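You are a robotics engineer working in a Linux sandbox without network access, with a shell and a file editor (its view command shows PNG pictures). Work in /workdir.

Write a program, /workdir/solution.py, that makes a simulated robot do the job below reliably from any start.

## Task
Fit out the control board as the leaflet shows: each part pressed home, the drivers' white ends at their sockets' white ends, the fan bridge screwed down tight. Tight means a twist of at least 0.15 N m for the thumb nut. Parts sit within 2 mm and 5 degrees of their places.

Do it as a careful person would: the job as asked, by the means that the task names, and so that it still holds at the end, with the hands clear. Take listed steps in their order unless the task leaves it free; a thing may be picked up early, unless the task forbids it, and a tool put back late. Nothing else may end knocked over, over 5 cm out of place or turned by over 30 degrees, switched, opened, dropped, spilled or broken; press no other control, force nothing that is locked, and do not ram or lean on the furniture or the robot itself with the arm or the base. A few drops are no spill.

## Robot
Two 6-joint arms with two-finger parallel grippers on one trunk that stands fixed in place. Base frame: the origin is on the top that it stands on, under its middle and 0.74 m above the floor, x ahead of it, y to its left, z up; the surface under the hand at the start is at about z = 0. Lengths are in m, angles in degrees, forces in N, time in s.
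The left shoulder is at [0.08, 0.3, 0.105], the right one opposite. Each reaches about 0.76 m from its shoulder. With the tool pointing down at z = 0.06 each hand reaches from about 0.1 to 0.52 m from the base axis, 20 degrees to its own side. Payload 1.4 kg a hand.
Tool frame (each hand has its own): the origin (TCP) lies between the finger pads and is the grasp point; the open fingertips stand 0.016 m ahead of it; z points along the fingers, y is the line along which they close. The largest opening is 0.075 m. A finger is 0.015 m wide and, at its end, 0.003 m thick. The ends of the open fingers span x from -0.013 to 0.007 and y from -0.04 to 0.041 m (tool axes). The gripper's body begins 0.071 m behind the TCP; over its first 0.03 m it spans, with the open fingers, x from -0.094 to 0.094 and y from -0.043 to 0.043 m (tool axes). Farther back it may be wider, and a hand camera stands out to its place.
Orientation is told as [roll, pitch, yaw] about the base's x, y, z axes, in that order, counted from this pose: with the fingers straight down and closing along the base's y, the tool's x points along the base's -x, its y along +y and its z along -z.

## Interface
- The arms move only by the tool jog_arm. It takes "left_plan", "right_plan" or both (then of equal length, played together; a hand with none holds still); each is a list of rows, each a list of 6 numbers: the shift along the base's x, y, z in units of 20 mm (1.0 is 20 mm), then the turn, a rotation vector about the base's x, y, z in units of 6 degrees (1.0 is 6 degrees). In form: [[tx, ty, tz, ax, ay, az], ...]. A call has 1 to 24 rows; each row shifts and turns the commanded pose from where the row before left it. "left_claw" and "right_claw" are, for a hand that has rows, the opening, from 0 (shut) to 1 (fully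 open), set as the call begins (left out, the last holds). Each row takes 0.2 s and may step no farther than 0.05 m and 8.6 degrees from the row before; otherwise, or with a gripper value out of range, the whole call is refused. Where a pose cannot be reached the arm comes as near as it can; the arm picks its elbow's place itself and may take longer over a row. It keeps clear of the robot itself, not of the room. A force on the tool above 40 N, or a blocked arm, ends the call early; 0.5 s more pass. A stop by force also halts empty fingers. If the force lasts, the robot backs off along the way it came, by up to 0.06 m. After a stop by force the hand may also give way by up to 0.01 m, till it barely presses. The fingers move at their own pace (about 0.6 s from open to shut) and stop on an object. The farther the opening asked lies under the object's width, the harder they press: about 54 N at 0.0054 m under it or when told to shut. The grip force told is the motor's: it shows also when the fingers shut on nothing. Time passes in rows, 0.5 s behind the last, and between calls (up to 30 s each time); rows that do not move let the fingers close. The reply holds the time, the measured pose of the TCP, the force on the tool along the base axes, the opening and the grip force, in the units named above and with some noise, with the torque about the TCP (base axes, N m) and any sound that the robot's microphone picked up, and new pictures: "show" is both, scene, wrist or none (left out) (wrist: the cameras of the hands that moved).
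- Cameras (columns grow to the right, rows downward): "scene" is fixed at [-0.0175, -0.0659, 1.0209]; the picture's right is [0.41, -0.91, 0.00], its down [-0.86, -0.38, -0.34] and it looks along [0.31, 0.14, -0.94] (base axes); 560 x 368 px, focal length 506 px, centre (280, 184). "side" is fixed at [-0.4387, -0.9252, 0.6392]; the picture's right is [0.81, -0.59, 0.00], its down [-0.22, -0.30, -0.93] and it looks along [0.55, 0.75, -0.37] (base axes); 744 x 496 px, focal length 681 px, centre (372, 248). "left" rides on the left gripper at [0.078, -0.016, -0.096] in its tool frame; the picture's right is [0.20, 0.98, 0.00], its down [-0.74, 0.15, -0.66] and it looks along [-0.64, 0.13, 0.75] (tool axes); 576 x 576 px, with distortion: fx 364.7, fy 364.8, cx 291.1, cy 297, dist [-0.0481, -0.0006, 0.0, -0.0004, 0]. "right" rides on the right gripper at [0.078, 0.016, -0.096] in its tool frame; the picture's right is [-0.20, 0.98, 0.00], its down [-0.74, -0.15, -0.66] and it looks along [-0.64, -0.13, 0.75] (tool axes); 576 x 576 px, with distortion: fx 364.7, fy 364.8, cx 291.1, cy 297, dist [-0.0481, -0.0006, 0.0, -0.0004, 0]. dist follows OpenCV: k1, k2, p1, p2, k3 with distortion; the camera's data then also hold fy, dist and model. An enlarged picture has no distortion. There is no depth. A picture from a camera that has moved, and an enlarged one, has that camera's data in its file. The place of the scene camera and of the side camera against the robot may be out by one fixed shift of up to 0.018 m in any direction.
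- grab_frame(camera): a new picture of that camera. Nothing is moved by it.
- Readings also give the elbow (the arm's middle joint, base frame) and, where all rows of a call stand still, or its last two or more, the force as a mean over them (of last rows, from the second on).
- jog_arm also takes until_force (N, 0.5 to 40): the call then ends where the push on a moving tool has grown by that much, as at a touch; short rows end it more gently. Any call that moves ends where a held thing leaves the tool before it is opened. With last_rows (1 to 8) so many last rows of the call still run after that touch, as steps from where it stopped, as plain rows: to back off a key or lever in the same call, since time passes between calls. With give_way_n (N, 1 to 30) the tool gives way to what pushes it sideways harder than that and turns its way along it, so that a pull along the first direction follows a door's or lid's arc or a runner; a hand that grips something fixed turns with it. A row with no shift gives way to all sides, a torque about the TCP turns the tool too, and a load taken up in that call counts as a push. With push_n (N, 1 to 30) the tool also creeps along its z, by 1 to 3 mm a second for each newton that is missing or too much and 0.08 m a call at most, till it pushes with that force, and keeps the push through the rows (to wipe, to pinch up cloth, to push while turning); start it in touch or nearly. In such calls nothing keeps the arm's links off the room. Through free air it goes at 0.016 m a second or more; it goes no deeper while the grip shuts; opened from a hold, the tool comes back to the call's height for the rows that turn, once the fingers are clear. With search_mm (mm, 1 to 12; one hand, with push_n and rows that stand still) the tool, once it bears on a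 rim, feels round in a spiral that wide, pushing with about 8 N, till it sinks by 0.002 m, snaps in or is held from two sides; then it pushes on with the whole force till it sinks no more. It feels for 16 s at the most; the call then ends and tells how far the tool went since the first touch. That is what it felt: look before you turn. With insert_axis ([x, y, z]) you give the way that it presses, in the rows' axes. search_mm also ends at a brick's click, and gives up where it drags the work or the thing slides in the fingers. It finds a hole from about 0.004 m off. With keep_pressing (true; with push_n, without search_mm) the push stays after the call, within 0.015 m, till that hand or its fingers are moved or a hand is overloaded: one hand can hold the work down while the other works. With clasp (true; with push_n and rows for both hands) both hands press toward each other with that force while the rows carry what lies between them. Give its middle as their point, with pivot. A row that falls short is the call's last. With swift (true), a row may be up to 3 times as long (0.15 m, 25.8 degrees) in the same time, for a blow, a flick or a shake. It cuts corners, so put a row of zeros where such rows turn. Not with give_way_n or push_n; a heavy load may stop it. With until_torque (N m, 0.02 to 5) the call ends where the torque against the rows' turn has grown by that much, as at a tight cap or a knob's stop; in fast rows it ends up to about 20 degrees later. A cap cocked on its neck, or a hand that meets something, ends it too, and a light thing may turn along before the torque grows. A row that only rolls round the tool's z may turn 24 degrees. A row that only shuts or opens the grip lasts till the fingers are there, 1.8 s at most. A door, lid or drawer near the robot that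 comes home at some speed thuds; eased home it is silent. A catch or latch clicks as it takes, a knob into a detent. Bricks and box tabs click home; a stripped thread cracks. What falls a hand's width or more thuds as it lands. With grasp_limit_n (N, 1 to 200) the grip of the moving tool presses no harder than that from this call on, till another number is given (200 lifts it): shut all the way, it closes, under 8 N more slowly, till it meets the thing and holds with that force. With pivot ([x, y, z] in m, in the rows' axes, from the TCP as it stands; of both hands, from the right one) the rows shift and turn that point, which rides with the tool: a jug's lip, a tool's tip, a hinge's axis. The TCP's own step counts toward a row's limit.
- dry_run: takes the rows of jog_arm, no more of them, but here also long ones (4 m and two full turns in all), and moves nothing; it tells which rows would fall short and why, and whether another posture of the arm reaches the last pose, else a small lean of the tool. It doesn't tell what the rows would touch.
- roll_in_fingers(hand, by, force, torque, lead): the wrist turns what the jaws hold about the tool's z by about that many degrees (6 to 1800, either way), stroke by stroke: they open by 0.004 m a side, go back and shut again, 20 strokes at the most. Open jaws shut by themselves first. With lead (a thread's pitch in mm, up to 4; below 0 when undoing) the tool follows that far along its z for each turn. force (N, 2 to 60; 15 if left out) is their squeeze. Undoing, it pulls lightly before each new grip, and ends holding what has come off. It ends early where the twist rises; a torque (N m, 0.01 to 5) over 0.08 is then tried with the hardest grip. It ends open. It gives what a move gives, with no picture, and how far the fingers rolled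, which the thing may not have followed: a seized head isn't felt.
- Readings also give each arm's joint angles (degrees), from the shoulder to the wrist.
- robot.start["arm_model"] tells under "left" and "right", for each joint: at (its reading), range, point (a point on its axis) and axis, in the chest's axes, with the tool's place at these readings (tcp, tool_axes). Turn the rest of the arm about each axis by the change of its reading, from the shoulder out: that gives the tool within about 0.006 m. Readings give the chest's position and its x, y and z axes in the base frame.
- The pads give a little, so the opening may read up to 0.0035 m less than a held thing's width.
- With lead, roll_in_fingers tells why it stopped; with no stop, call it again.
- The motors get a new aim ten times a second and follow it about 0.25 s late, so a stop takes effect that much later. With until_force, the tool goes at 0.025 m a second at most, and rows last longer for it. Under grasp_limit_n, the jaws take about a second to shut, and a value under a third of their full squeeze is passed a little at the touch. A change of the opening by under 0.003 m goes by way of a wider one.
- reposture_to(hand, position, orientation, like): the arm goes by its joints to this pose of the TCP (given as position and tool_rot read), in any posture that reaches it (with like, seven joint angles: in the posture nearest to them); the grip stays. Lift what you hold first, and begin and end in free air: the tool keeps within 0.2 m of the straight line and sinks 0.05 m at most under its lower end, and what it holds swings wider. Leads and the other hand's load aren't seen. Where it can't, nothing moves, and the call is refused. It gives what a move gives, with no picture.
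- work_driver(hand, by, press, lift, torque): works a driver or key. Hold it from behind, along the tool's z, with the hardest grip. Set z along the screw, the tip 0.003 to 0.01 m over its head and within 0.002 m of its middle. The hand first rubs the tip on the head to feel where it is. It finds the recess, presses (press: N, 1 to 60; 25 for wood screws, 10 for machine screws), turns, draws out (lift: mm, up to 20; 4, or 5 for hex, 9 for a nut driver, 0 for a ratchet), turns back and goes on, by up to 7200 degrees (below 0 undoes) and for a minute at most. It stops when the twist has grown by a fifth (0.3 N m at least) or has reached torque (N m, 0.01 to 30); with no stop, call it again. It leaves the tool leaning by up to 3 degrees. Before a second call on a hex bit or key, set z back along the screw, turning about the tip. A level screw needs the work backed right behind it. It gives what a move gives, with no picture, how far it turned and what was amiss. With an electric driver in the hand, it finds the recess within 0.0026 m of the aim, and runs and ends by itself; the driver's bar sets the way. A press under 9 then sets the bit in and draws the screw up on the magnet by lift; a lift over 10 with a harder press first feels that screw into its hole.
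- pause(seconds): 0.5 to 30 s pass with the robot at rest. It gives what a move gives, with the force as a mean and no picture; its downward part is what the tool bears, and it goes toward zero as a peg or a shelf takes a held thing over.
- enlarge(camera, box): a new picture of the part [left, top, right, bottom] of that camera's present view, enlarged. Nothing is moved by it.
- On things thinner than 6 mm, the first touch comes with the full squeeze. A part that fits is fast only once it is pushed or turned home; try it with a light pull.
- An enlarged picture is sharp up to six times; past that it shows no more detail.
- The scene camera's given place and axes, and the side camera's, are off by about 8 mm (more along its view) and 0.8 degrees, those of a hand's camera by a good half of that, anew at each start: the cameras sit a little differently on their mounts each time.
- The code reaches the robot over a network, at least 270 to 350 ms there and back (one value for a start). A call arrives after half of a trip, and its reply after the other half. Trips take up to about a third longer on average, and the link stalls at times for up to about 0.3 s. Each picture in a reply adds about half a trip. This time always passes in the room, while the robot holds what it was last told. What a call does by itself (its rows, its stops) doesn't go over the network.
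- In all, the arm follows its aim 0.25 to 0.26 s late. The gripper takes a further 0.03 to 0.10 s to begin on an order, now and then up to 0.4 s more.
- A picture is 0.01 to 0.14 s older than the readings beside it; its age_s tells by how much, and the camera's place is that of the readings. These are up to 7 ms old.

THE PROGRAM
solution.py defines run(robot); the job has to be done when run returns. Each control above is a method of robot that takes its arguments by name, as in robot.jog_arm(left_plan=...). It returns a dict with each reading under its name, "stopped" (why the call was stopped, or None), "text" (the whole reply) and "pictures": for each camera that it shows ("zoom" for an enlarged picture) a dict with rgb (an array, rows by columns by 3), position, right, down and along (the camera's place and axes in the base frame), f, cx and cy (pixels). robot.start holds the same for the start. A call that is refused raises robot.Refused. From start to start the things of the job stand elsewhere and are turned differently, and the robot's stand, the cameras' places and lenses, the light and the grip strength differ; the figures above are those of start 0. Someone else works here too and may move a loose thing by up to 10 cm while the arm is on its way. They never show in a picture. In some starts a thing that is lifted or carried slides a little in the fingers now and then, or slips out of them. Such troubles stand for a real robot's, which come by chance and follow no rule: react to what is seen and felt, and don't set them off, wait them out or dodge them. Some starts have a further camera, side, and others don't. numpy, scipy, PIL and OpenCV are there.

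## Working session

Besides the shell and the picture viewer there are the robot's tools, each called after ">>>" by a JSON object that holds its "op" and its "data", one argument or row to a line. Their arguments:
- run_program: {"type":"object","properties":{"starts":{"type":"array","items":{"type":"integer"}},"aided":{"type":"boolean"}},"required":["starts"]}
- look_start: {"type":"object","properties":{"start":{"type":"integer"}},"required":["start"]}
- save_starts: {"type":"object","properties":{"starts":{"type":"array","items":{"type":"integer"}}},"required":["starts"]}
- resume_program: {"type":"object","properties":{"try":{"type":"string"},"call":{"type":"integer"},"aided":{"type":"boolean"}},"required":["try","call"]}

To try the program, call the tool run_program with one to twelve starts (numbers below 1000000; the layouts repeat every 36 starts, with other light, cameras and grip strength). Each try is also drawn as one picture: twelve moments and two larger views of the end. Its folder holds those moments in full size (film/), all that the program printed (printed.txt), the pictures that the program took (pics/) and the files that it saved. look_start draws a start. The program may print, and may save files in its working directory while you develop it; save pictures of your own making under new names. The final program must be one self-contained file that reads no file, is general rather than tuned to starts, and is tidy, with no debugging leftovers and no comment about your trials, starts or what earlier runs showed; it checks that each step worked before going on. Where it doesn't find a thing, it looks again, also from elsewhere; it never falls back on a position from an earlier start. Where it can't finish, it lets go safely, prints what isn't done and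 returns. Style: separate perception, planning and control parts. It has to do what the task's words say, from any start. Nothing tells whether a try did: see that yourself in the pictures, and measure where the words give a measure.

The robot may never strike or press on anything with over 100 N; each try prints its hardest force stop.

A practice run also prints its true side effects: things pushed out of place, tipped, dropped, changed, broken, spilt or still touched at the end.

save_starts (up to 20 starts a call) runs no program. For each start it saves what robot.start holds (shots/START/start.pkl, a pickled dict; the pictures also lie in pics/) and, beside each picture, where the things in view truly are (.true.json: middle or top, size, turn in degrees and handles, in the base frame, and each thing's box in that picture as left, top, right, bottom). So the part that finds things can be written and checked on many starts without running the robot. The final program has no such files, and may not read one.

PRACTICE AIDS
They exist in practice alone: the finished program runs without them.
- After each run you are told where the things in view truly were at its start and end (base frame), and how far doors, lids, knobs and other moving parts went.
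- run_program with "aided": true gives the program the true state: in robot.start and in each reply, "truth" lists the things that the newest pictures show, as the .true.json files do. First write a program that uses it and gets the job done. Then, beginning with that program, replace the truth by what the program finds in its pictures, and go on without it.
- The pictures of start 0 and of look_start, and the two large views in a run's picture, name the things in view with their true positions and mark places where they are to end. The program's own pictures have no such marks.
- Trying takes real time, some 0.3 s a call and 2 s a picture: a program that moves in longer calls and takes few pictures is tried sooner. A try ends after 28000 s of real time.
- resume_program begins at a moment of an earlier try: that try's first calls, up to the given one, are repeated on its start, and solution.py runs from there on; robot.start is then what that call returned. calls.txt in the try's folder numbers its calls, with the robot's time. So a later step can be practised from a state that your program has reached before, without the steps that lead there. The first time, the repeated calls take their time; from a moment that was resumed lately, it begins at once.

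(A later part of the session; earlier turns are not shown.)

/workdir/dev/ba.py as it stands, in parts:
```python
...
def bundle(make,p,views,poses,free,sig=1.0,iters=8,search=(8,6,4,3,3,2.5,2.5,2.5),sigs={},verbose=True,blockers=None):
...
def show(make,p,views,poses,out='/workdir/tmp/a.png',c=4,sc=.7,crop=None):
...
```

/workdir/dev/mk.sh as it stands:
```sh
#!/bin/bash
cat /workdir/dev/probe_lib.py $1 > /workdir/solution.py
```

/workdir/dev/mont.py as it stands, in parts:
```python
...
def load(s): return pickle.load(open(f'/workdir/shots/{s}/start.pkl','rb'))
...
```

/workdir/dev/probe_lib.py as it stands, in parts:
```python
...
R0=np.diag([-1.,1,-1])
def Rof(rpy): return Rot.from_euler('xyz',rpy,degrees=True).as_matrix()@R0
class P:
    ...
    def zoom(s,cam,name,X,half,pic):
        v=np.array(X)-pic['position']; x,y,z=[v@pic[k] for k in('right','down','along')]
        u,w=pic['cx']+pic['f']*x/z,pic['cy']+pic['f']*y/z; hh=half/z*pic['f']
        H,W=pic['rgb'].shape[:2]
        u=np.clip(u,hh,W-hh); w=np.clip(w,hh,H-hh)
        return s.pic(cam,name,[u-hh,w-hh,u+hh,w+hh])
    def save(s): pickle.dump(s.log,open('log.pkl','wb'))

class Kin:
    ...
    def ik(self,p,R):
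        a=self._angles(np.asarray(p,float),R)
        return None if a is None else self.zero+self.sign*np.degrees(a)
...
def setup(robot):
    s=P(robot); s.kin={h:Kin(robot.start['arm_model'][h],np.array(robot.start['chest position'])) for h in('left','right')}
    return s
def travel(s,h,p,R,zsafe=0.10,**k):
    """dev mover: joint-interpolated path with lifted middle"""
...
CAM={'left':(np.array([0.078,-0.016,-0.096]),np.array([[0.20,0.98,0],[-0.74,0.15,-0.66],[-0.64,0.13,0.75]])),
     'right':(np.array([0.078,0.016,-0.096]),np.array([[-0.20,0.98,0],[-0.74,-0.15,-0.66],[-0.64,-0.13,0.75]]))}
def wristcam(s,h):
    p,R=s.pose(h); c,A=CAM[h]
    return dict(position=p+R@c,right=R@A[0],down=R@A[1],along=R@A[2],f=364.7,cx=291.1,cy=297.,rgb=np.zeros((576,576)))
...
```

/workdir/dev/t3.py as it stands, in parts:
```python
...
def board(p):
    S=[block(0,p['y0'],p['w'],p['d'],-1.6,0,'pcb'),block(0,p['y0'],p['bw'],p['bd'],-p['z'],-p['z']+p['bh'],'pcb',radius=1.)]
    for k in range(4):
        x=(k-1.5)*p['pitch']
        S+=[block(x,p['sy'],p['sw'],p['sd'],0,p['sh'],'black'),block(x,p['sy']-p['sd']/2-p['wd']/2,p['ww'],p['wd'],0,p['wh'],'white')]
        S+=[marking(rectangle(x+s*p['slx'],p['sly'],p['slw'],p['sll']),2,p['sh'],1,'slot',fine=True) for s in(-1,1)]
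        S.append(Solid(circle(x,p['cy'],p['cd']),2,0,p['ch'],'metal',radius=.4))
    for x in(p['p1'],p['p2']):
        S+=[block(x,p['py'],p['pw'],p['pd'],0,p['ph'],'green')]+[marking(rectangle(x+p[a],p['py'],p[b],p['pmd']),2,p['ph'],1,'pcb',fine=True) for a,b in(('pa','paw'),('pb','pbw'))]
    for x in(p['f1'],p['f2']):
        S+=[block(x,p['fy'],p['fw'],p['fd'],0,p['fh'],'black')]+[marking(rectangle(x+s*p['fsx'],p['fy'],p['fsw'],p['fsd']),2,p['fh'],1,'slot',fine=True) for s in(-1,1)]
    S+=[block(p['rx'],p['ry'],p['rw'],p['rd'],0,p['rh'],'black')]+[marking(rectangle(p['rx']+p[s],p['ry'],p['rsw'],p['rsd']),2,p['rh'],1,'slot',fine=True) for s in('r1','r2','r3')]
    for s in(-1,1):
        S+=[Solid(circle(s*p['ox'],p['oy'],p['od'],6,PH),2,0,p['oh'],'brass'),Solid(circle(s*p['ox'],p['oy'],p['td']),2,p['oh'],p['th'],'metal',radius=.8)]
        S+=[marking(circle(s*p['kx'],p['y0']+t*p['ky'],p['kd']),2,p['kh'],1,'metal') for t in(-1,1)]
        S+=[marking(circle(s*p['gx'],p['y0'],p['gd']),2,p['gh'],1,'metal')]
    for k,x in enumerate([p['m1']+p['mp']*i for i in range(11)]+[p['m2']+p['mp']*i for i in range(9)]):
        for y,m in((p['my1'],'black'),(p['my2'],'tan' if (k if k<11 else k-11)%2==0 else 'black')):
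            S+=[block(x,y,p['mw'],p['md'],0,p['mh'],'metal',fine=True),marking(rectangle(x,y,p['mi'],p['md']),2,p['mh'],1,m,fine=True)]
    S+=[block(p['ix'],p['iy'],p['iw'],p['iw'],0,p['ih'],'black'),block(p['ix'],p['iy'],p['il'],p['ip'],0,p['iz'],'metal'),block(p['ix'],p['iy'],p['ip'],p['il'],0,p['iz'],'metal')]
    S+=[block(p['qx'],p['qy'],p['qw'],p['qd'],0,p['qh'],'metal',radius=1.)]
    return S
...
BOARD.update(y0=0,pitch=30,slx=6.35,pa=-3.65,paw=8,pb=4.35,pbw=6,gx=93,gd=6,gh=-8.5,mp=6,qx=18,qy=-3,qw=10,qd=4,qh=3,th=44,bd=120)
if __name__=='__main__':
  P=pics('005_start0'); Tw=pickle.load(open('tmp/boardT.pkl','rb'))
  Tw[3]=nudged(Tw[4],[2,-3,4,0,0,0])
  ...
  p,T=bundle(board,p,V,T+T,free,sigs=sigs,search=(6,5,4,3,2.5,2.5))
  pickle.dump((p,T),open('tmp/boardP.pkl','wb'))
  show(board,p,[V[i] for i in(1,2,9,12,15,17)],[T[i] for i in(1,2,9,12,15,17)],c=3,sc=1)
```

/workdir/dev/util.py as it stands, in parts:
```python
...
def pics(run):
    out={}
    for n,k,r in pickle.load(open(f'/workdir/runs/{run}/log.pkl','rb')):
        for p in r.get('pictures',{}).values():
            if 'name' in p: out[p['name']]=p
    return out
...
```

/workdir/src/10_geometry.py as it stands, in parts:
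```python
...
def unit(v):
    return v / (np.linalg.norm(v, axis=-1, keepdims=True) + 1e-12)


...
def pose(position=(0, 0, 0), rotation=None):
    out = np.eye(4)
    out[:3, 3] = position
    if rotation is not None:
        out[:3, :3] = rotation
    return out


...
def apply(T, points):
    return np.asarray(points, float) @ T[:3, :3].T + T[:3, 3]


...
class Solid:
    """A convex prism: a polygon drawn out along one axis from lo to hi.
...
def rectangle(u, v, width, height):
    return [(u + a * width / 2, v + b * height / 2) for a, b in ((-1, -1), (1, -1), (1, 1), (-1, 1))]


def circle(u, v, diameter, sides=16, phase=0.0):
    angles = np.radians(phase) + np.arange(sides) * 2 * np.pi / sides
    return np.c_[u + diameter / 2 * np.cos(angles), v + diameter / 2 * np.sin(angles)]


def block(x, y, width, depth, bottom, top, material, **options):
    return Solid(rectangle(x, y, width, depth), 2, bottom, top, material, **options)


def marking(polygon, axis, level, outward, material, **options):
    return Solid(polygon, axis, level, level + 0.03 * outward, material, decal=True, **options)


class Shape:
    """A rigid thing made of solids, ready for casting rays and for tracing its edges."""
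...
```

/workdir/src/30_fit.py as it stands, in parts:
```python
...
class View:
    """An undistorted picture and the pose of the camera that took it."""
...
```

View /workdir/tmp/a.png

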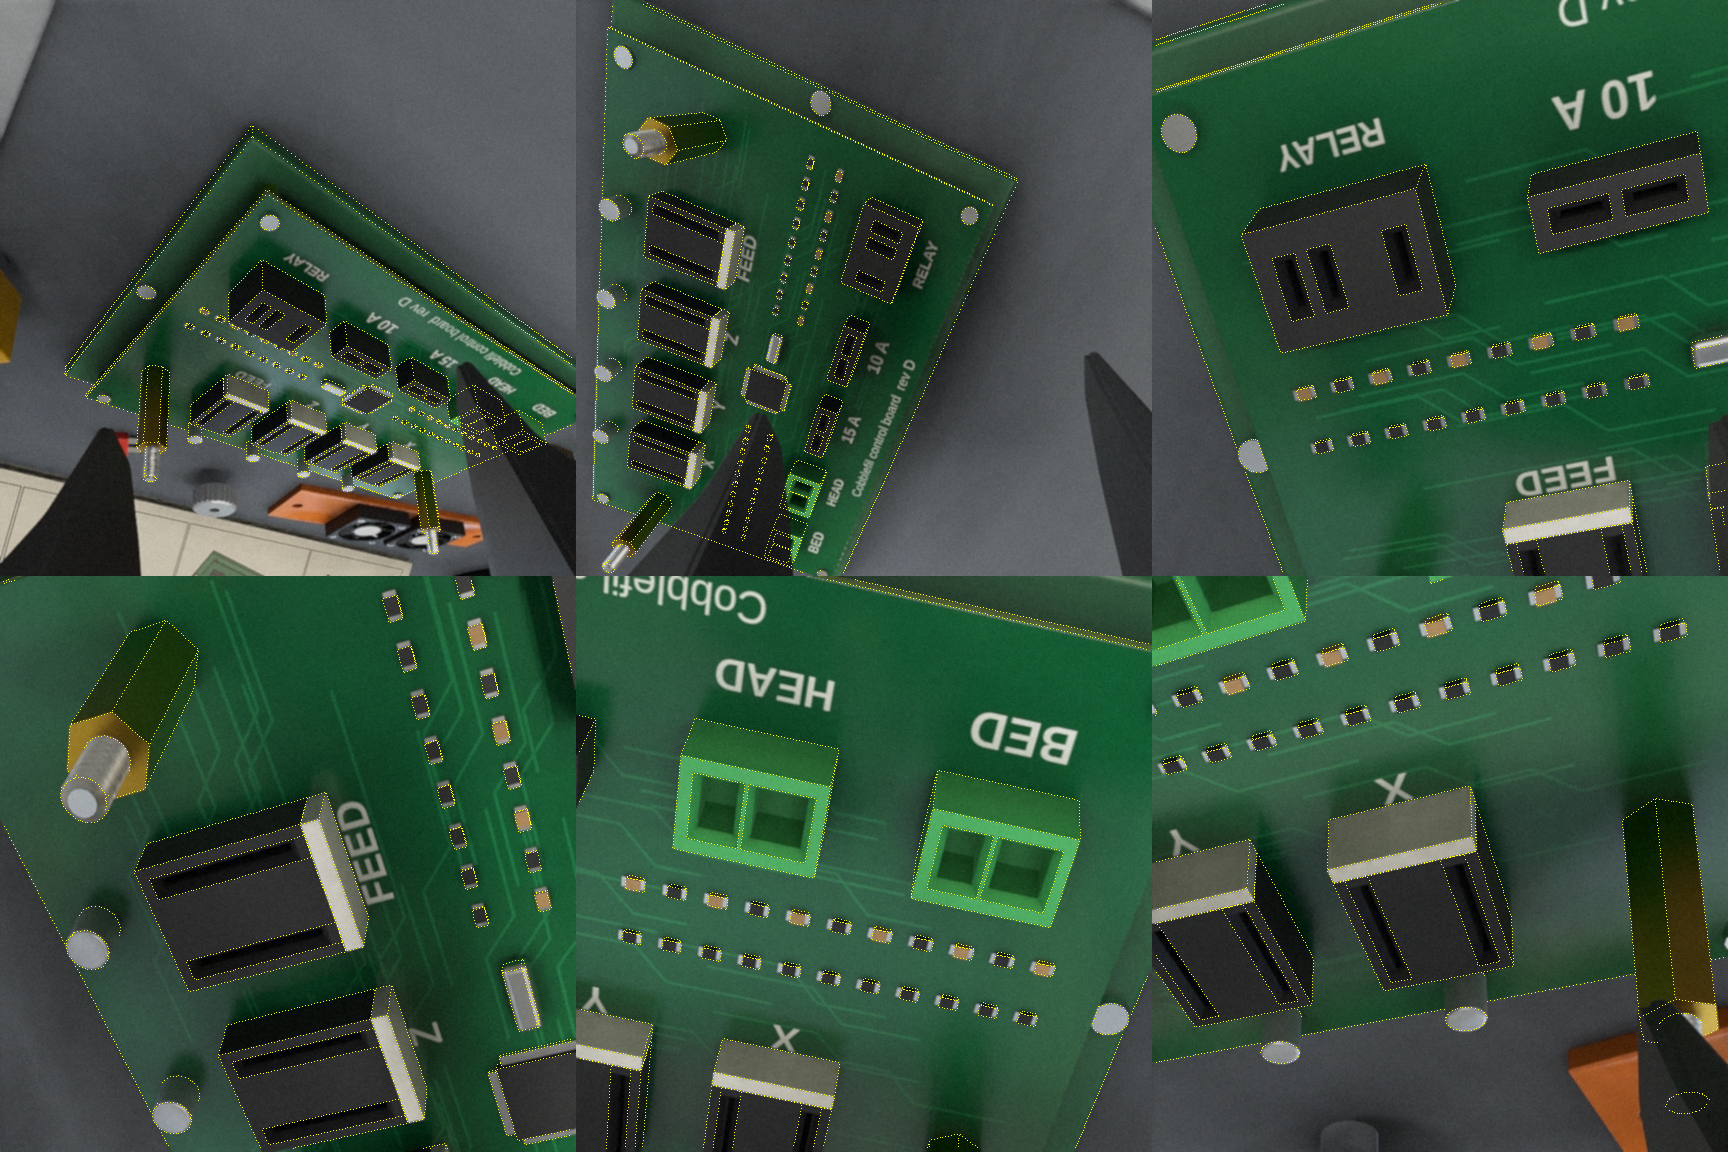

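```bash
cd /workdir; cat > dev/t4.py <<'E'
src=open('/workdir/dev/t3.py').read().split("if __name__")[0]
src=src.replace("'metal',radius=.8)]","'metal'),marking(circle(s*p['ox'],p['oy'],p['tt']),2,p['tz'],1,'white')]").replace("block(0,p['y0'],p['bw']","block(0,p['y1'],p['bw']").replace("'pcb',radius=1.)","'pcb',radius=2.)")
exec(src)
p,T=pickle.load(open('tmp/boardP.pkl','rb')); P=pics('005_start0')
p.update(mw=3.4,mi=2,m1=-80,m2=32,md=1.6,sly=30,sll=20.8,d=114,y0=3,y1=3,th=42,tt=3.2,tz=43,td=5,ch=7.8,qx=18,qy=-3,qd=4)
V=[View(P[f'board{c}{j}']) for c in 'wn' for j in range(9)]
free='mw mi m1 m2 md mh sly sll d y0 y1 bd bw bh th tt tz td ch cd cy qx qy qd qw qh oh od ky gh z'.split()
p,T=bundle(board,p,V,T,free,sig=.3,search=(3,2.5,2.5,2.5))
pickle.dump((p,T),open('tmp/boardP2.pkl','wb'))
show(board,p,[V[i] for i in(12,13,16,15)],[T[i] for i in(12,13,16,15)],c=2,sc=1.2)
E
python dev/t4.py
```

```text
mw=3.39(0.02) mi=2.14(0.02) m1=-80.00(0.01) m2=32.00(0.01) md=1.69(0.01) mh=0.63(0.01) sly=29.98(0.02) sll=20.85(0.05) d=114.74(0.03) y0=2.98(0.02) y1=2.87(0.09) bd=124.06(0.17) bw=195.83(0.05) bh=6.10(0.06) th=41.86(0.11) tt=3.09(0.09) tz=43.01(0.10) td=5.09(0.05) ch=7.44(0.05) cd=6.37(0.04) cy=53.94(0.04) qx=18.16(0.06) qy=-2.95(0.04) qd=3.98(0.06) qw=10.28(0.11) qh=2.83(0.07) oh=31.01(0.05) od=10.04(0.03) ky=52.01(0.04) gh=-8.05(0.11) z=15.47(0.07)
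support [0.75 0.7  0.72 0.79 0.87 0.74 0.81 0.84 0.76 0.79 0.77 0.76 0.82 0.84 0.76 0.81 0.84 0.74]
```

View /workdir/tmp/a.png

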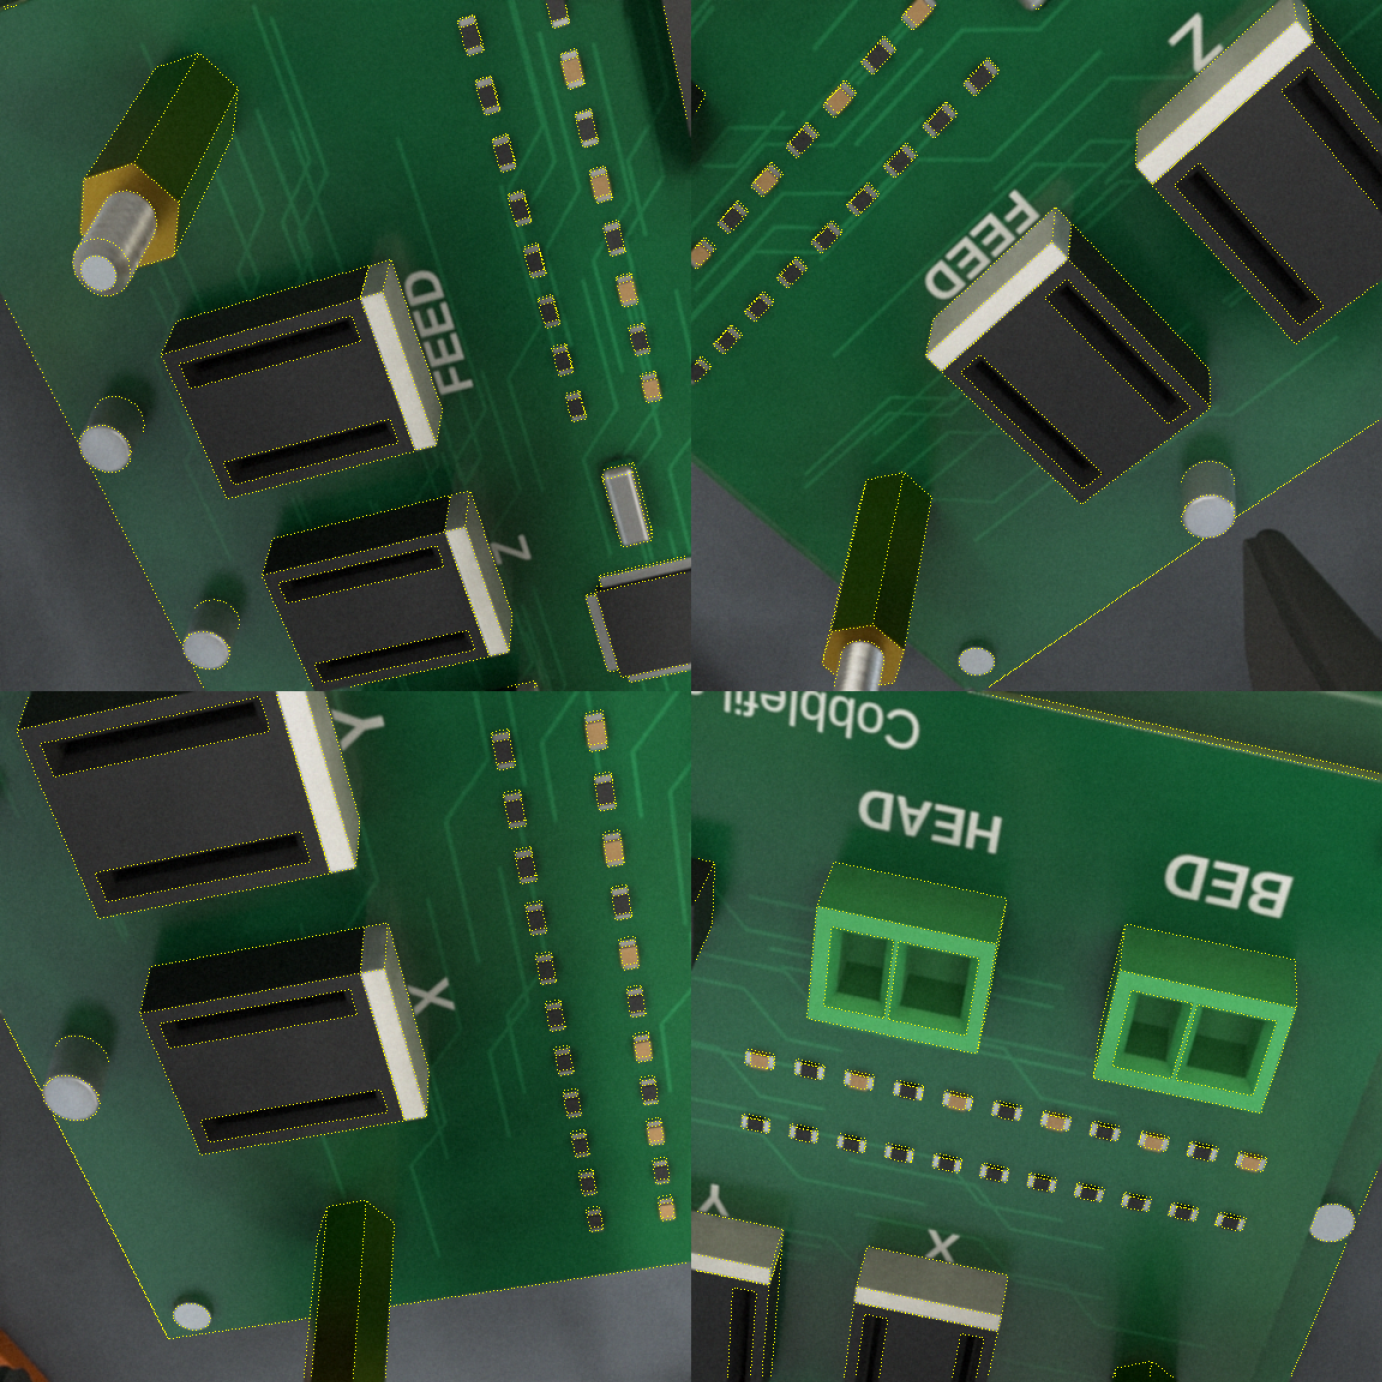

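```bash
cd /workdir; cat > src/20_models.py <<'E'


# ======================================================================================
# Models of the things
# ======================================================================================
# A part's frame has its origin in the plane on which it sits when home, z up, -y to the front.
# The board's frame has its origin on the printed face, x to the right and y to the back.

MATERIALS = {  # colour, rank of brightness
    "ground": ((100, 103, 110), 2), "black": ((45, 45, 47), 1), "slot": ((12, 12, 12), -1),
    "white": ((225, 225, 218), 4), "metal": ((185, 187, 190), 3), "brass": ((170, 130, 45), 2),
    "blue": ((30, 75, 175), 2), "gold": ((200, 135, 30), 2), "sky": ((40, 125, 205), 2),
    "red": ((210, 35, 35), 2), "yellow": ((230, 170, 25), 3), "green": ((60, 150, 75), 3),
    "orange": ((230, 110, 30), 3), "pcb": ((25, 105, 55), 2), "tan": ((200, 150, 90), 3),
    "pink": ((232, 150, 165), 3),
}
MATERIAL_INDEX = {name: i for i, name in enumerate(MATERIALS)}
HUES = unit(np.array([colour for colour, _ in MATERIALS.values()], float))
SHADE_RANK = np.array([rank for _, rank in MATERIALS.values()])

BOARD_HEIGHT = 15.6
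DRIVER_X, PLUG_X, FUSE_X, RELAY_X, POST_X = (-45, -15, 15, 45), (-68, -36), (-3, 30), 66, (-76, 76)
BACK_ROW, FRONT_ROW = 30, -28
POST_TOP, STUD_TOP, PLATE = 31, 43, 4


def blade(middle, width, length, bevel=1.0):
    half = width / 2
    side = [(half, 0), (half, bevel - length), (half - 0.8 * bevel, -length)]
    return [(middle + u, v) for u, v in side] + [(middle - u, v) for u, v in side[::-1]]


def lettering(lines, level, width):
    """Strokes of print along polylines."""
    strokes = []
    for line in lines:
        for a, b in zip(np.array(line[:-1]), np.array(line[1:])):
            aside = unit(b - a)[::-1] * [width / 2, -width / 2]
            strokes.append(marking([a - aside, b - aside, b + aside, a + aside], 2, level, 1, "black", fine=True))
    return strokes


def driver_solids(colour):
    solids = [block(0, 0, 15.2, 20.4, 0, 2.45, "black"), block(0, 0, 15.2, 20.4, 2.45, 4.05, colour),
              block(0, -8.05, 15.2, 4.3, 4.05, 9, "white", radius=0.3), block(0, 2.3, 14, 14.6, 4.05, 7, colour)]
    solids += [block((k - 2.5) * 2.55, 2.3, 1.25, 14.6, 7, 17, colour, fine=0 < k < 5) for k in range(6)]
    return solids + [block(x, (k - 3.5) * 2.54, 0.75, 0.75, -6, 0, "brass", fine=0 < k < 7)
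                     for x in (-6.35, 6.35) for k in range(8)]


def plug_solids():
    solids = [block(0, 0, 17.1, 11.9, 0, 15, "green", radius=0.5)]
    solids += [Solid(blade(x, width, 7.9), 1, -3.45, 3.45, "green") for x, width in ((-3.66, 6.5), (4.38, 4.5))]
    for x in (-3.8, 3.8):
        solids += [marking(rectangle(x, 1, 4.55, 5.1), 2, 15, 1, "black"),
                   Solid(circle(x, 9.05, 4.3), 1, -5.95, -6.45, "metal"),
                   marking(rectangle(x, 9.05, 4.1, 0.8), 1, -6.45, -1, "black", fine=True)]
    return solids


def relay_solids():
    two = np.array([(-4.55, 2.4), (-4.1, 3.0), (-3.3, 3.0), (-2.85, 2.3), (-4.6, 0.25), (-2.45, 0.25)])
    nought = circle(-1.0, -2.65, 2.0, 8, 22.5) * [0.92, 1.5] + [-0.1, 1.32]
    text = [two + [0, 1.05], two + [0, -4.3], np.r_[nought, nought[:1]],
            [(-0.4, 1.05), (-0.4, 4.3), (-2.0, 1.95), (0.35, 1.95)], [(2.1, 4.35), (3.35, 1.1), (4.6, 4.35)],
            [(2.1, -4.3), (3.35, -1.0), (4.6, -4.3)], [(2.6, -3.2), (4.1, -3.2)]]
    return ([block(0, 0, 22.6, 15.2, 0, 25.1, "yellow", radius=0.9)] + lettering(text, 25.2, 0.6)
            + [Solid(blade(0, 6.4, 9, 1.2), 0, x - 0.4, x + 0.4, "metal") for x in (-8, 2.4, 7.4)])


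def fuse_solids(colour):
    solids = [block(0, 0, 18.55, 4.2, 0, 10.3, colour, radius=0.4), block(0, 0, 19.1, 4.9, 10.3, 12.4, colour, radius=0.4)]
    return solids + [Solid(blade(x, 5.3, 6.5), 1, -0.35, 0.35, "metal") for x in (-4.65, 4.65)]


def nut_solids():
    return [Solid(circle(0, 0, 11.2, 24), 2, 0, 10.8, "metal"), Solid(circle(0, 0, 22.2, 32), 2, 10.8, 21.2, "metal"),
            marking(circle(0, 0, 20.4, 32), 2, 22, 1, "white"), marking(circle(0, 0, 5.7), 2, 22.03, 1, "black")]


def bridge_solids():
    solids = [block(0, 0, 172, 44.2, 0, PLATE + 0.2, "orange", radius=0.5)]
    for side in (-1, 1):
        x = 24 * side
        solids += [marking(circle(76 * side, 0, 6.6), 2, PLATE + 0.2, 1, "black"), block(x, 0, 39.7, 39.7, PLATE, 14, "black"),
                   marking(circle(x, 0, 17.1, 24), 2, 14, 1, "white")]
        solids += [marking(circle(x + a, b, 4.5, 12), 2, 14.3, 1, "metal", fine=True) for a in (-16, 16) for b in (-16, 16)]
    return solids


def board_solids():
    def socket(x, y, width, depth, height, material, holes, inside="slot"):
        return [block(x, y, width, depth, 0, height, material)] + [
            marking(rectangle(x + at, y, *size), 2, height, 1, inside, fine=True) for at, *size in holes]

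    solids = [block(0, 3, 180, 114.6, -1.6, 0, "pcb"), block(0, 3, 196, 124, -BOARD_HEIGHT, 6 - BOARD_HEIGHT, "pcb", radius=2)]
    for x in DRIVER_X:
        solids += socket(x, BACK_ROW, 18.9, 24, 8.5, "black", [(-6.35, 3.1, 20.85), (6.35, 3.1, 20.85)])
        solids += [block(x, BACK_ROW - 13.27, 18.9, 2.55, 0, 8.45, "white"), Solid(circle(x, 54, 6.35), 2, 0, 7.5, "metal", radius=0.4)]
    for x in PLUG_X:
        solids += socket(x, FRONT_ROW, 18.9, 12.9, 10, "green", [(-3.66, 8.6, 9.1), (4.44, 6.6, 9.1)], "pcb")
    for x in FUSE_X:
        solids += socket(x, FRONT_ROW, 21.3, 7.3, 10, "black", [(-4.65, 7.7, 3.3), (4.65, 7.7, 3.3)])
    solids += socket(RELAY_X, FRONT_ROW, 24.1, 16.9, 11, "black", [(x, 3.3, 8.9) for x in (-8, 2.4, 7.4)])
    for x in POST_X:
        solids += [Solid(circle(x, BACK_ROW, 10, 6, 30), 2, 0, POST_TOP, "brass"),
                   Solid(circle(x, BACK_ROW, 5.05), 2, POST_TOP, STUD_TOP - 1.1, "metal"),
                   marking(circle(x, BACK_ROW, 3.1), 2, STUD_TOP, 1, "white"), marking(circle(np.sign(x) * 94.1, 3, 6), 2, -8, 1, "metal")]
        solids += [marking(circle(np.sign(x) * 85, y, 5), 2, 1.6, 1, "metal") for y in (-49, 55)]
    for first, count in ((-80, 11), (32, 9)):
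        for k, y in itertools.product(range(count), (0, -9)):
            solids += [block(first + 6 * k, y, 3.4, 1.7, 0, 0.63, "metal", fine=True),
                       marking(rectangle(first + 6 * k, y, 2.14, 1.7), 2, 0.63, 1, "tan" if y and k % 2 == 0 else "black", fine=True)]
    return solids + [block(0, -3, 14, 14, 0, 1.3, "black"), block(0, -3, 17, 12.2, 0, 0.6, "metal"),
                     block(0, -3, 12.2, 17, 0, 0.6, "metal"), block(18.1, -3, 10.3, 4, 0, 2.9, "metal", radius=1)]


BOARD = Shape(board_solids())
E
cat > src/15_kinematics.py <<'E'


class Kinematics:
    """The six joints of one arm in closed form."""

    def __init__(self, model, chest):
        moving = [i for i, (lo, hi) in enumerate(model["range"]) if hi - lo > 5]
        self.at, self.range = np.array(model["at"])[moving], np.array(model["range"])[moving]
        self.points = (np.array(model["point"])[moving] + chest) * 1000
        self.axes = unit(np.array(model["axis"], float)[moving])
        self.tool = pose((np.array(model["tcp"]) + chest) * 1000, Rotation.from_matrix(np.array(model["tool_axes"]).T).as_matrix())
        P, A = self.points, self.axes
        wrist = P[4] + A[4] * ((P[5] - P[4]) @ A[4])
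        self.wrist = apply(inv(self.tool), wrist)
        self.base = np.array([P[0, 0], P[0, 1], P[1, 2]])
        self.shoulder = np.linalg.norm((P[1] - P[0])[:2])
        self.upper, self.fore, self.hand = (np.linalg.norm(v) for v in (P[2] - P[1], P[3] - P[2], wrist - P[3]))
        raw = self._angles(self.tool)
        side = np.array([-np.sin(raw[0]), np.cos(raw[0]), 0])
        self.sign = np.sign([A[0, 2], *(A[1:4] @ side), A[4] @ np.cross(side, EZ), A[5] @ self.tool[:3, 2]])
        self.zero = self.at - self.sign * np.degrees(raw)

    def _angles(self, tools):
        R = tools[..., :3, :3]
        wrist = tools[..., :3, 3] + R @ self.wrist - self.base
        heading = np.arctan2(wrist[..., 1], wrist[..., 0])
        out = np.stack([np.cos(heading), np.sin(heading), 0 * heading], -1)
        along = R[..., 2]
        lean = np.arcsin(np.clip(along[..., 1] * out[..., 0] - along[..., 0] * out[..., 1], -1, 1))
        dip = np.arctan2(-along[..., 2], np.sum(along * out, -1))
        dip = np.where(dip < -np.pi / 2, dip + 2 * np.pi, dip)
        r = np.sum(wrist * out, -1) - self.shoulder - self.hand * np.cos(dip)
        h = wrist[..., 2] + self.hand * np.sin(dip)
        fold = (r * r + h * h - self.upper ** 2 - self.fore ** 2) / (2 * self.upper * self.fore)
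        elbow = np.arccos(np.where(np.abs(fold) <= 1, fold, np.nan))
        shoulder = -np.arctan2(h, r) - np.arctan2(self.fore * np.sin(elbow), self.upper + self.fore * fold)
        up = out * np.sin(dip)[..., None] + EZ * np.cos(dip)[..., None]
        roll = np.arctan2(np.sum(up * R[..., 1], -1), -np.sum(up * R[..., 0], -1))
        return np.stack([heading, shoulder, elbow, dip - shoulder - elbow, lean, roll], -1)

    def joints(self, tools):
        """Joint angles for one tool pose or a stack of them; nan where out of reach."""
        return self.zero + self.sign * np.degrees(self._angles(tools))

    def margin(self, tools):
        """Degrees that the joints keep from their limits (negative: out of reach)."""
        q = self.joints(tools)
        return np.nan_to_num(np.minimum(q - self.range[:, 0], self.range[:, 1] - q).min(-1), nan=-99.0)

    def chain(self, q):
        """A point on each joint's axis, each axis, and the tool pose."""
        T, points, axes = np.eye(4), [], []
        for point, axis, angle in zip(self.points, self.axes, q - self.at):
            points.append(apply(T, point))
            axes.append(T[:3, :3] @ axis)
            turn = rot(axis * angle)
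            T = T @ pose(point - turn @ point, turn)
        return np.array(points), np.array(axes), T @ self.tool

    def forward(self, q):
        return self.chain(q)[2]

    def jacobian(self, q, point):
        """Shift of a point that rides with the tool, and the tool's turn, per degree of each joint."""
        points, axes, _ = self.chain(q)
        return np.r_[np.radians(np.cross(axes, point - points)).T, axes.T]
E
python - <<'E'
import pickle,numpy as np
d=pickle.load(open('/workdir/shots/0/start.pkl','rb'))
print(d['arm_model']['right']); print({k:(v if k!='rgb' else 0) for k,v in d['pictures']['right'].items()})
for s in range(0,36,4):
    d=pickle.load(open(f'/workdir/shots/{s}/start.pkl','rb')); print(d['arm_model']['right']['point'][:2],d['chest position'],d['pictures']['right']['f'],d['pictures']['right']['cx'],d['pictures']['right']['cy'],d['pictures']['right']['dist'][0])
E
grep -n "enlarge" -m3 runs/005_start0/calls.txt; python - <<'E'
import pickle
L=pickle.load(open('/workdir/runs/005_start0/log.pkl','rb'))
for n,k,r in L[1:4]:
    print(n,k if n=='enlarge' else '',r['text'][:900]); 
    for p in r['pictures'].values(): print({a:b for a,b in p.items() if a not in('rgb','state','truth')})
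E
```

```text
{'at': [0.48, 25.54, 0.0, 73.52, 81.52, 89.6, 0.54], 'range': [[-148.0, 173.0], [-88.0, 118.0], [0.0, 0.0], [2.0, 175.0], [-88.0, 88.0], [2.0, 178.0], [-118.0, 118.0]], 'point': [[0.06, -0.3, -0.0409], [0.08, -0.2998, 0.0], [0.08, -0.2998, 0.0], [0.1938, -0.2988, 0.2382], [0.4452, -0.2967, 0.259], [0.4839, -0.2964, 0.1846], [0.4441, -0.2965, 0.1497]], 'axis': [[0.0, 0.0, 1.0], [-0.0084, 1.0, 0.0], [0.0, 0.0, 0.0], [-0.0084, 1.0, 0.0], [-0.0084, 1.0, 0.0], [-0.9999, -0.0084, 0.01], [-0.01, 0.0069, -0.9999]], 'slides': [False, False, False, False, False, False, False], 'tcp': [0.3988, -0.2956, 0.0191], 'tool_axes': [[-1.0, 0.0009, 0.01], [0.001, 1.0, 0.0069], [-0.01, 0.0069, -0.9999]]}
{'position': array([ 0.3214, -0.2806,  0.2215]), 'right': array([0.2036, 0.9791, 0.0051]), 'down': array([ 0.7448, -0.1583,  0.6482]), 'along': array([ 0.6354, -0.1282, -0.7614]), 'f': 364.7, 'cx': 291.1, 'cy': 297.0, 'fy': 364.8, 'dist': array([-0.0481, -0.0006,  0.    , -0.0004,  0.    ]), 'model': 'radial', 'age_s': 0.042, 'rgb': 0}
[[0.06, -0.3, -0.0409], [0.08, -0.2998, 0.0]] [-0.0001, -0.0, 0.1052] 364.7 291.1 297.0 -0.0481
[[0.06, -0.3, -0.0409], [0.08, -0.2998, 0.0]] [-0.0001, 0.0, 0.105] 364.7 291.1 297.0 -0.0481
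[[0.06, -0.3, -0.0409], [0.08, -0.2998, 0.0]] [-0.0001, -0.0001, 0.1049] 364.7 291.1 297.0 -0.0481
[[0.06, -0.3, -0.0409], [0.08, -0.2998, 0.0]] [-0.0001, 0.0001, 0.1051] 364.7 291.1 297.0 -0.0481
[[0.06, -0.3, -0.0409], [0.08, -0.2998, 0.0]] [-0.0001, 0.0001, 0.105] 364.7 291.1 297.0 -0.0481
[[0.06, -0.3, -0.0409], [0.08, -0.2998, 0.0]] [-0.0001, 0.0, 0.1049] 364.7 291.1 297.0 -0.0481
[[0.06, -0.3, -0.0409], [0.08, -0.2998, 0.0]] [0.0, -0.0001, 0.105] 364.7 291.1 297.0 -0.0481
[[0.06, -0.3, -0.0409], [0.08, -0.2998, 0.0]] [-0.0001, -0.0, 0.1052] 364.7 291.1 297.0 -0.0481
[[0.06, -0.3, -0.0409], [0.08, -0.2998, 0.0]] [-0.0, -0.0001, 0.1049] 364.7 291.1 297.0 -0.0481
2:2 3.7 s enlarge
4:4 7.1 s enlarge
6:6 9.4 s enlarge
jog_arm  clock: 3.4
left_position: [0.449, 0.1779, 0.0919]
left_tool_rot: [-0.7, -34.4, -82.7]
left_contact_force: [0.8, 0.1, -0.7]
left_torque: [0.09, 0.0, 0.07]
left_finger_gap: 0.0751
left_grasp_force: 0.1
left_joint angles: [9.6, 23.3, 0.0, 85.3, 61.0, 57.0, -70.2]
left_elbow: [0.1831, 0.2791, 0.348]
right_position: [0.3989, -0.2952, 0.1243]
right_tool_rot: [0.4, 0.6, 0.0]
right_contact_force: [0.3, 1.2, 0.1]
right_torque: [-0.03, 0.02, 0.0]
right_finger_gap: 0.0751
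right_grasp_force: 0.0
right_joint angles: [0.5, 25.5, 0.0, 73.5, 81.5, 89.6, 0.5]
right_elbow: [0.1942, -0.299, 0.3429]
left joints allow a turn about the tool's z of: [40.0, -200.0]
chest position: [-0.0001, -0.0, 0.1052]
chest axes: [[1.0, 0.0, 0.0], [0.0, 1.0, 0.0], [0.0, 0.0, 1.0]]
enlarge {'camera': 'left', 'box': [102, 0, 478, 376]} 1.45 times; it has an f, cx and cy of its own
{'position': array([0.4192, 0.2945, 0.1274]), 'right': array([ 0.9514,  0.2824, -0.1229]), 'down': array([ 0.1882, -0.217 ,  0.9578]), 'along': array([ 0.2438, -0.9345, -0.2596]), 'f': 530.6, 'cx': 289.3, 'cy': 456.9, 'age_s': 0.018, 'name': 'bridge0_1', 'cam': 'left'}
jog_arm  clock: 6.8
left_position: [0.4081, 0.1474, 0.0933]
left_tool_rot: [-0.2, -34.5, -23.9]
left_contact_force: [4.8, -2.0, 1.8]
left_torque: [0.04, 0.04, -0.06]
left_finger_gap: 0.0751
left_grasp_force: 0.0
left_joint angles: [23.5, 3.0, 0.0, 112.8, 29.7, 89.6, -0.3]
left_elbow: [0.091, 0.2862, 0.369]
right_position: [0.3989, -0.2952, 0.1243]
right_tool_rot: [0.4, 0.6, 0.0]
right_contact_force: [0.4, 0.7, -0.3]
right_torque: [-0.01, 0.03, 0.01]
right_finger_gap: 0.0751
right_grasp_force: 0.0
right_joint angles: [0.5, 25.5, 0.0, 73.5, 81.5, 89.6, 0.5]
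right_elbow: [0.1942, -0.299, 0.3429]
left joints allow a turn about the tool's z of: [120.0, -120.0]
chest position: [-0.0001, -0.0, 0.1052]
chest axes: [[1.0, 0.0, 0.0], [0.0, 1.0, 0.0], [0.0, 0.0, 1.0]]
```

```bash
cd /workdir; cat > dev/p6.py <<'E'
KEY=np.array([[0,.04,.016],[0,-.04,.016],[-.094,.045,-.052],[-.094,-.045,-.052],[-.094,.045,-.09],[-.094,-.045,-.09],[.1,.03,-.1],[.1,-.03,-.1],[.1,0,-.135],[-.044,0,-.17]])
def run(robot):
    s=setup(robot); rng=np.random.default_rng(int(robot.start['right_position'][2]*1e4))
    for h in('right','left'):
        sg=1 if h=='left' else -1; kin=s.kin[h]; cands=[]
        c,A=CAM[h]
        while len(cands)<30:
            far=len(cands)>=21
            X=np.array([0.34+rng.uniform(-.03,.03),rng.uniform(-.06,.06),0.02])
            az=np.degrees(np.arctan2(X[1]-0.3*sg,X[0]-0.06))
            R=Rof([rng.uniform(-15,15),rng.uniform(-60,30),az+rng.uniform(-125,125)])
            d=rng.uniform(.17,.22) if not far else rng.uniform(.26,.38)
            ray=R@(A[2]-0.25*A[1]); ray/=np.linalg.norm(ray)
            if ray[2]>-.4: continue
            p=X-ray*d-R@c
            K=p+KEY@R.T
            if kin.margin(p,R)<3 or K[:,2].min()<.075 or (K[:,0]-.3*K[:,2]).max()>.46 or (K[:,1]*sg).min()<-.13 or np.hypot(K[:,0]-.06,K[:,1]-.3*sg).min()<.13 or np.hypot(K[:,0],K[:,1]).min()<.1: continue
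            cands.append((kin.ik(p,R),p,R,X,d))
        q=kin.ik(*s.pose(h)); j=0
        while cands:
            cands.sort(key=lambda c:np.abs(c[0]-q).max()); q,p,R,X,d=cands.pop(0)
            travel(s,h,p,R,zsafe=0.13)
            s.zoom(h,f'{h}{j}',X,0.08,wristcam(s,h)); j+=1
        travel(s,h,[0.3,0.3*sg,0.15],R0,zsafe=.15)
    s.zoom('scene','sceneb',[.34,0,0],.12,robot.start['pictures']['scene'])
    s.save()
E
dev/mk.sh dev/p6.py
```

```text
(no output)
```

>>> {"op": "run_program", "data": {
  "starts": [0,1,2,3]
}}

```text
start 0: the program ran to its end; ended at 154 s after 123 calls; force stops 0; side effects: none; picture: runs/009_start0/film.png
truly, at the start (base frame, m): fan bridge middle [0.453, 0.127, 0.008], turned 101.0 degrees; stepper driver middle [0.291, 0.238, 0.017], turned 28.0 degrees; stepper driver middle [0.267, 0.121, 0.012], turned -52.0 degrees; stepper driver middle [0.182, 0.246, 0.012], turned 24.0 degrees; stepper driver middle [0.338, 0.126, 0.012], turned -175.0 degrees; terminal plug middle [0.501, -0.259, 0.012], turned 7.0 degrees; terminal plug middle [0.445, -0.151, 0.012], turned -171.0 degrees; blade fuse middle [0.474, -0.299, 0.002], turned -112.0 degrees; blade fuse middle [0.459, -0.068, 0.002], turned 24.0 degrees; plug-in relay middle [0.376, -0.153, 0.017], turned -44.0 degrees; thumb nut middle [0.123, -0.168, 0.011], turned 16.0 degrees; thumb nut middle [0.465, -0.009, 0.011], turned 38.0 degrees; parts stand middle [0.29, -0.23, 0.008], turned -90.0 degrees; antistatic pad middle [0.286, 0.222, 0.003], turned -87.0 degrees; magnifying glass middle [0.57, 0.33, 0.009], turned 176.0 degrees; turntable platter middle [0.408, 0.465, 0.018], turned 20.0 degrees
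truly, at the end (base frame, m): fan bridge middle [0.453, 0.127, 0.008], turned 101.0 degrees; stepper driver middle [0.291, 0.238, 0.017], turned 28.0 degrees; stepper driver middle [0.267, 0.121, 0.012], turned -52.0 degrees; stepper driver middle [0.182, 0.246, 0.012], turned 24.0 degrees; stepper driver middle [0.338, 0.126, 0.012], turned -175.0 degrees; terminal plug middle [0.501, -0.259, 0.012], turned 7.0 degrees; terminal plug middle [0.445, -0.151, 0.012], turned -171.0 degrees; blade fuse middle [0.474, -0.299, 0.002], turned -112.0 degrees; blade fuse middle [0.459, -0.068, 0.002], turned 24.0 degrees; plug-in relay middle [0.376, -0.153, 0.017], turned -44.0 degrees; thumb nut middle [0.123, -0.168, 0.011], turned 16.0 degrees; thumb nut middle [0.465, -0.009, 0.011], turned 38.0 degrees; parts stand middle [0.29, -0.23, 0.008], turned -90.0 degrees; scrap tray middle [0.275, -0.42, 0.014], turned -90.0 degrees; new hotend middle [0.268, -0.527, 0.011], turned -96.0 degrees; antistatic pad middle [0.286, 0.222, 0.003], turned -87.0 degrees

start 1: the program ran to its end; ended at 153 s after 123 calls; force stops 0; side effects: none; picture: runs/009_start1/film.png
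truly, at the start (base frame, m): fan bridge middle [0.417, 0.223, 0.008], turned -91.0 degrees; stepper driver middle [0.363, 0.326, 0.012], turned -123.0 degrees; stepper driver middle [0.165, 0.182, 0.017], turned -71.0 degrees; stepper driver middle [0.236, 0.225, 0.017], turned -33.0 degrees; stepper driver middle [0.337, 0.165, 0.012], turned -98.0 degrees; terminal plug middle [0.407, -0.206, 0.012], turned -2.0 degrees; terminal plug middle [0.252, -0.122, 0.012], turned 5.0 degrees; blade fuse middle [0.378, -0.15, 0.002], turned -152.0 degrees; blade fuse middle [0.379, -0.266, 0.002], turned 146.0 degrees; plug-in relay middle [0.25, -0.032, 0.017], turned -152.0 degrees; thumb nut middle [0.279, 0.089, 0.011], turned -145.0 degrees; thumb nut middle [0.371, -0.337, 0.011], turned -145.0 degrees; parts stand middle [0.29, -0.23, 0.008], turned -90.0 degrees; magnifying glass middle [0.57, 0.33, 0.009], turned 176.0 degrees; turntable platter middle [0.408, 0.465, 0.018], turned 20.0 degrees; scrap tray middle [0.275, -0.42, 0.014], turned -90.0 degrees
truly, at the end (base frame, m): fan bridge middle [0.417, 0.223, 0.008], turned -91.0 degrees; stepper driver middle [0.363, 0.326, 0.012], turned -123.0 degrees; stepper driver middle [0.165, 0.182, 0.017], turned -71.0 degrees; stepper driver middle [0.236, 0.225, 0.017], turned -33.0 degrees; stepper driver middle [0.337, 0.165, 0.012], turned -98.0 degrees; terminal plug middle [0.407, -0.206, 0.012], turned -2.0 degrees; terminal plug middle [0.252, -0.122, 0.012], turned 5.0 degrees; blade fuse middle [0.378, -0.15, 0.002], turned -152.0 degrees; blade fuse middle [0.379, -0.266, 0.002], turned 146.0 degrees; plug-in relay middle [0.25, -0.032, 0.017], turned -152.0 degrees; thumb nut middle [0.279,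 0.089, 0.011], turned -145.0 degrees; thumb nut middle [0.371, -0.337, 0.011], turned -145.0 degrees; parts stand middle [0.29, -0.23, 0.008], turned -90.0 degrees; planet gear middle [0.258, 0.401, 0.007], turned -24.0 degrees; scrap tray middle [0.275, -0.42, 0.014], turned -90.0 degrees; antistatic pad middle [0.218, 0.221, 0.003], turned -104.0 degrees

start 2: the program ran to its end; ended at 154 s after 123 calls; force stops 0; side effects: none; picture: runs/009_start2/film.png
truly, at the start (base frame, m): fan bridge middle [0.407, 0.245, 0.008], turned -91.0 degrees; stepper driver middle [0.308, 0.214, 0.017], turned 20.0 degrees; stepper driver middle [0.194, 0.064, 0.012], turned 119.0 degrees; stepper driver middle [0.097, 0.167, 0.012], turned 101.0 degrees; stepper driver middle [0.345, 0.193, 0.017], turned -66.0 degrees; terminal plug middle [0.213, 0.003, 0.012], turned -8.0 degrees; terminal plug middle [0.426, -0.195, 0.012], turned 45.0 degrees; blade fuse middle [0.222, -0.097, 0.002], turned -54.0 degrees; blade fuse middle [0.246, 0.062, 0.002], turned -14.0 degrees; plug-in relay middle [0.143, -0.214, 0.017], turned 30.0 degrees; thumb nut middle [0.428, -0.281, 0.011], turned 135.0 degrees; thumb nut middle [0.408, -0.123, 0.011], turned 88.0 degrees; antistatic pad middle [0.31, 0.234, 0.003], turned -93.0 degrees; parts stand middle [0.29, -0.23, 0.008], turned -90.0 degrees; magnifying glass middle [0.57, 0.33, 0.009], turned 176.0 degrees; turntable platter middle [0.408, 0.465, 0.018], turned 20.0 degrees
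truly, at the end (base frame, m): fan bridge middle [0.407, 0.245, 0.008], turned -91.0 degrees; stepper driver middle [0.308, 0.214, 0.017], turned 20.0 degrees; stepper driver middle [0.194, 0.064, 0.012], turned 119.0 degrees; stepper driver middle [0.097, 0.167, 0.012], turned 101.0 degrees; stepper driver middle [0.345, 0.193, 0.017], turned -66.0 degrees; terminal plug middle [0.213, 0.003, 0.012], turned -8.0 degrees; terminal plug middle [0.426, -0.195, 0.012], turned 45.0 degrees; blade fuse middle [0.222, -0.097, 0.002], turned -54.0 degrees; blade fuse middle [0.246, 0.062, 0.002], turned -14.0 degrees; plug-in relay middle [0.143, -0.214, 0.017], turned 30.0 degrees; thumb nut middle [0.428, -0.281, 0.011], turned 135.0 degrees; thumb nut middle [0.408, -0.123, 0.011], turned 88.0 degrees; parts stand middle [0.29, -0.23, 0.008], turned -90.0 degrees; scrap tray middle [0.275, -0.42, 0.014], turned -90.0 degrees; antistatic pad middle [0.31, 0.234, 0.003], turned -93.0 degrees; new hotend middle [0.268, -0.527, 0.011], turned -96.0 degrees

start 3: the program ran to its end; ended at 128 s after 123 calls; force stops 0; side effects: cb plug1 is still touched; picture: runs/009_start3/film.png
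truly, at the start (base frame, m): fan bridge middle [0.413, 0.196, 0.008], turned -97.0 degrees; stepper driver middle [0.377, 0.235, 0.008], turned -9.0 degrees; stepper driver middle [0.222, 0.129, 0.012], turned 27.0 degrees; stepper driver middle [0.264, 0.347, 0.012], turned -108.0 degrees; stepper driver middle [0.319, 0.168, 0.017], turned 143.0 degrees; terminal plug middle [0.477, -0.263, 0.012], turned -100.0 degrees; terminal plug middle [0.437, -0.141, 0.012], turned -30.0 degrees; blade fuse middle [0.229, -0.028, 0.002], turned -6.0 degrees; blade fuse middle [0.403, -0.234, 0.005], turned 101.0 degrees; plug-in relay middle [0.252, -0.229, 0.011], turned 20.0 degrees; thumb nut middle [0.453, -0.057, 0.011], turned -98.0 degrees; thumb nut middle [0.171, -0.075, 0.011], turned 57.0 degrees; parts stand middle [0.355, -0.256, 0.008], turned -74.0 degrees; antistatic pad middle [0.3, 0.23, 0.003], turned -93.0 degrees; magnifying glass middle [0.57, 0.33, 0.009], turned 176.0 degrees; turntable platter middle [0.408, 0.465, 0.018], turned 20.0 degrees
truly, at the end (base frame, m): fan bridge middle [0.413, 0.196, 0.008], turned -97.0 degrees; stepper driver middle [0.377, 0.235, 0.008], turned -9.0 degrees; stepper driver middle [0.222, 0.129, 0.012], turned 27.0 degrees; stepper driver middle [0.264, 0.347, 0.012], turned -108.0 degrees; stepper driver middle [0.319, 0.168, 0.017], turned 143.0 degrees; terminal plug middle [0.477, -0.263, 0.012], turned -100.0 degrees; terminal plug middle [0.424, -0.165, 0.006], turned -29.0 degrees; blade fuse middle [0.229, -0.028, 0.002], turned -6.0 degrees; blade fuse middle [0.403, -0.234, 0.005], turned 101.0 degrees; plug-in relay middle [0.252, -0.229, 0.011], turned 20.0 degrees; thumb nut middle [0.453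, -0.057, 0.011], turned -98.0 degrees; thumb nut middle [0.171, -0.075, 0.011], turned 57.0 degrees; parts stand middle [0.355, -0.256, 0.008], turned -74.0 degrees; leaflet middle [0.634, -0.017, 0.133], turned -86.0 degrees; antistatic pad middle [0.3, 0.23, 0.003], turned -93.0 degrees; scrap tray middle [0.275, -0.42, 0.014], turned -90.0 degrees
```

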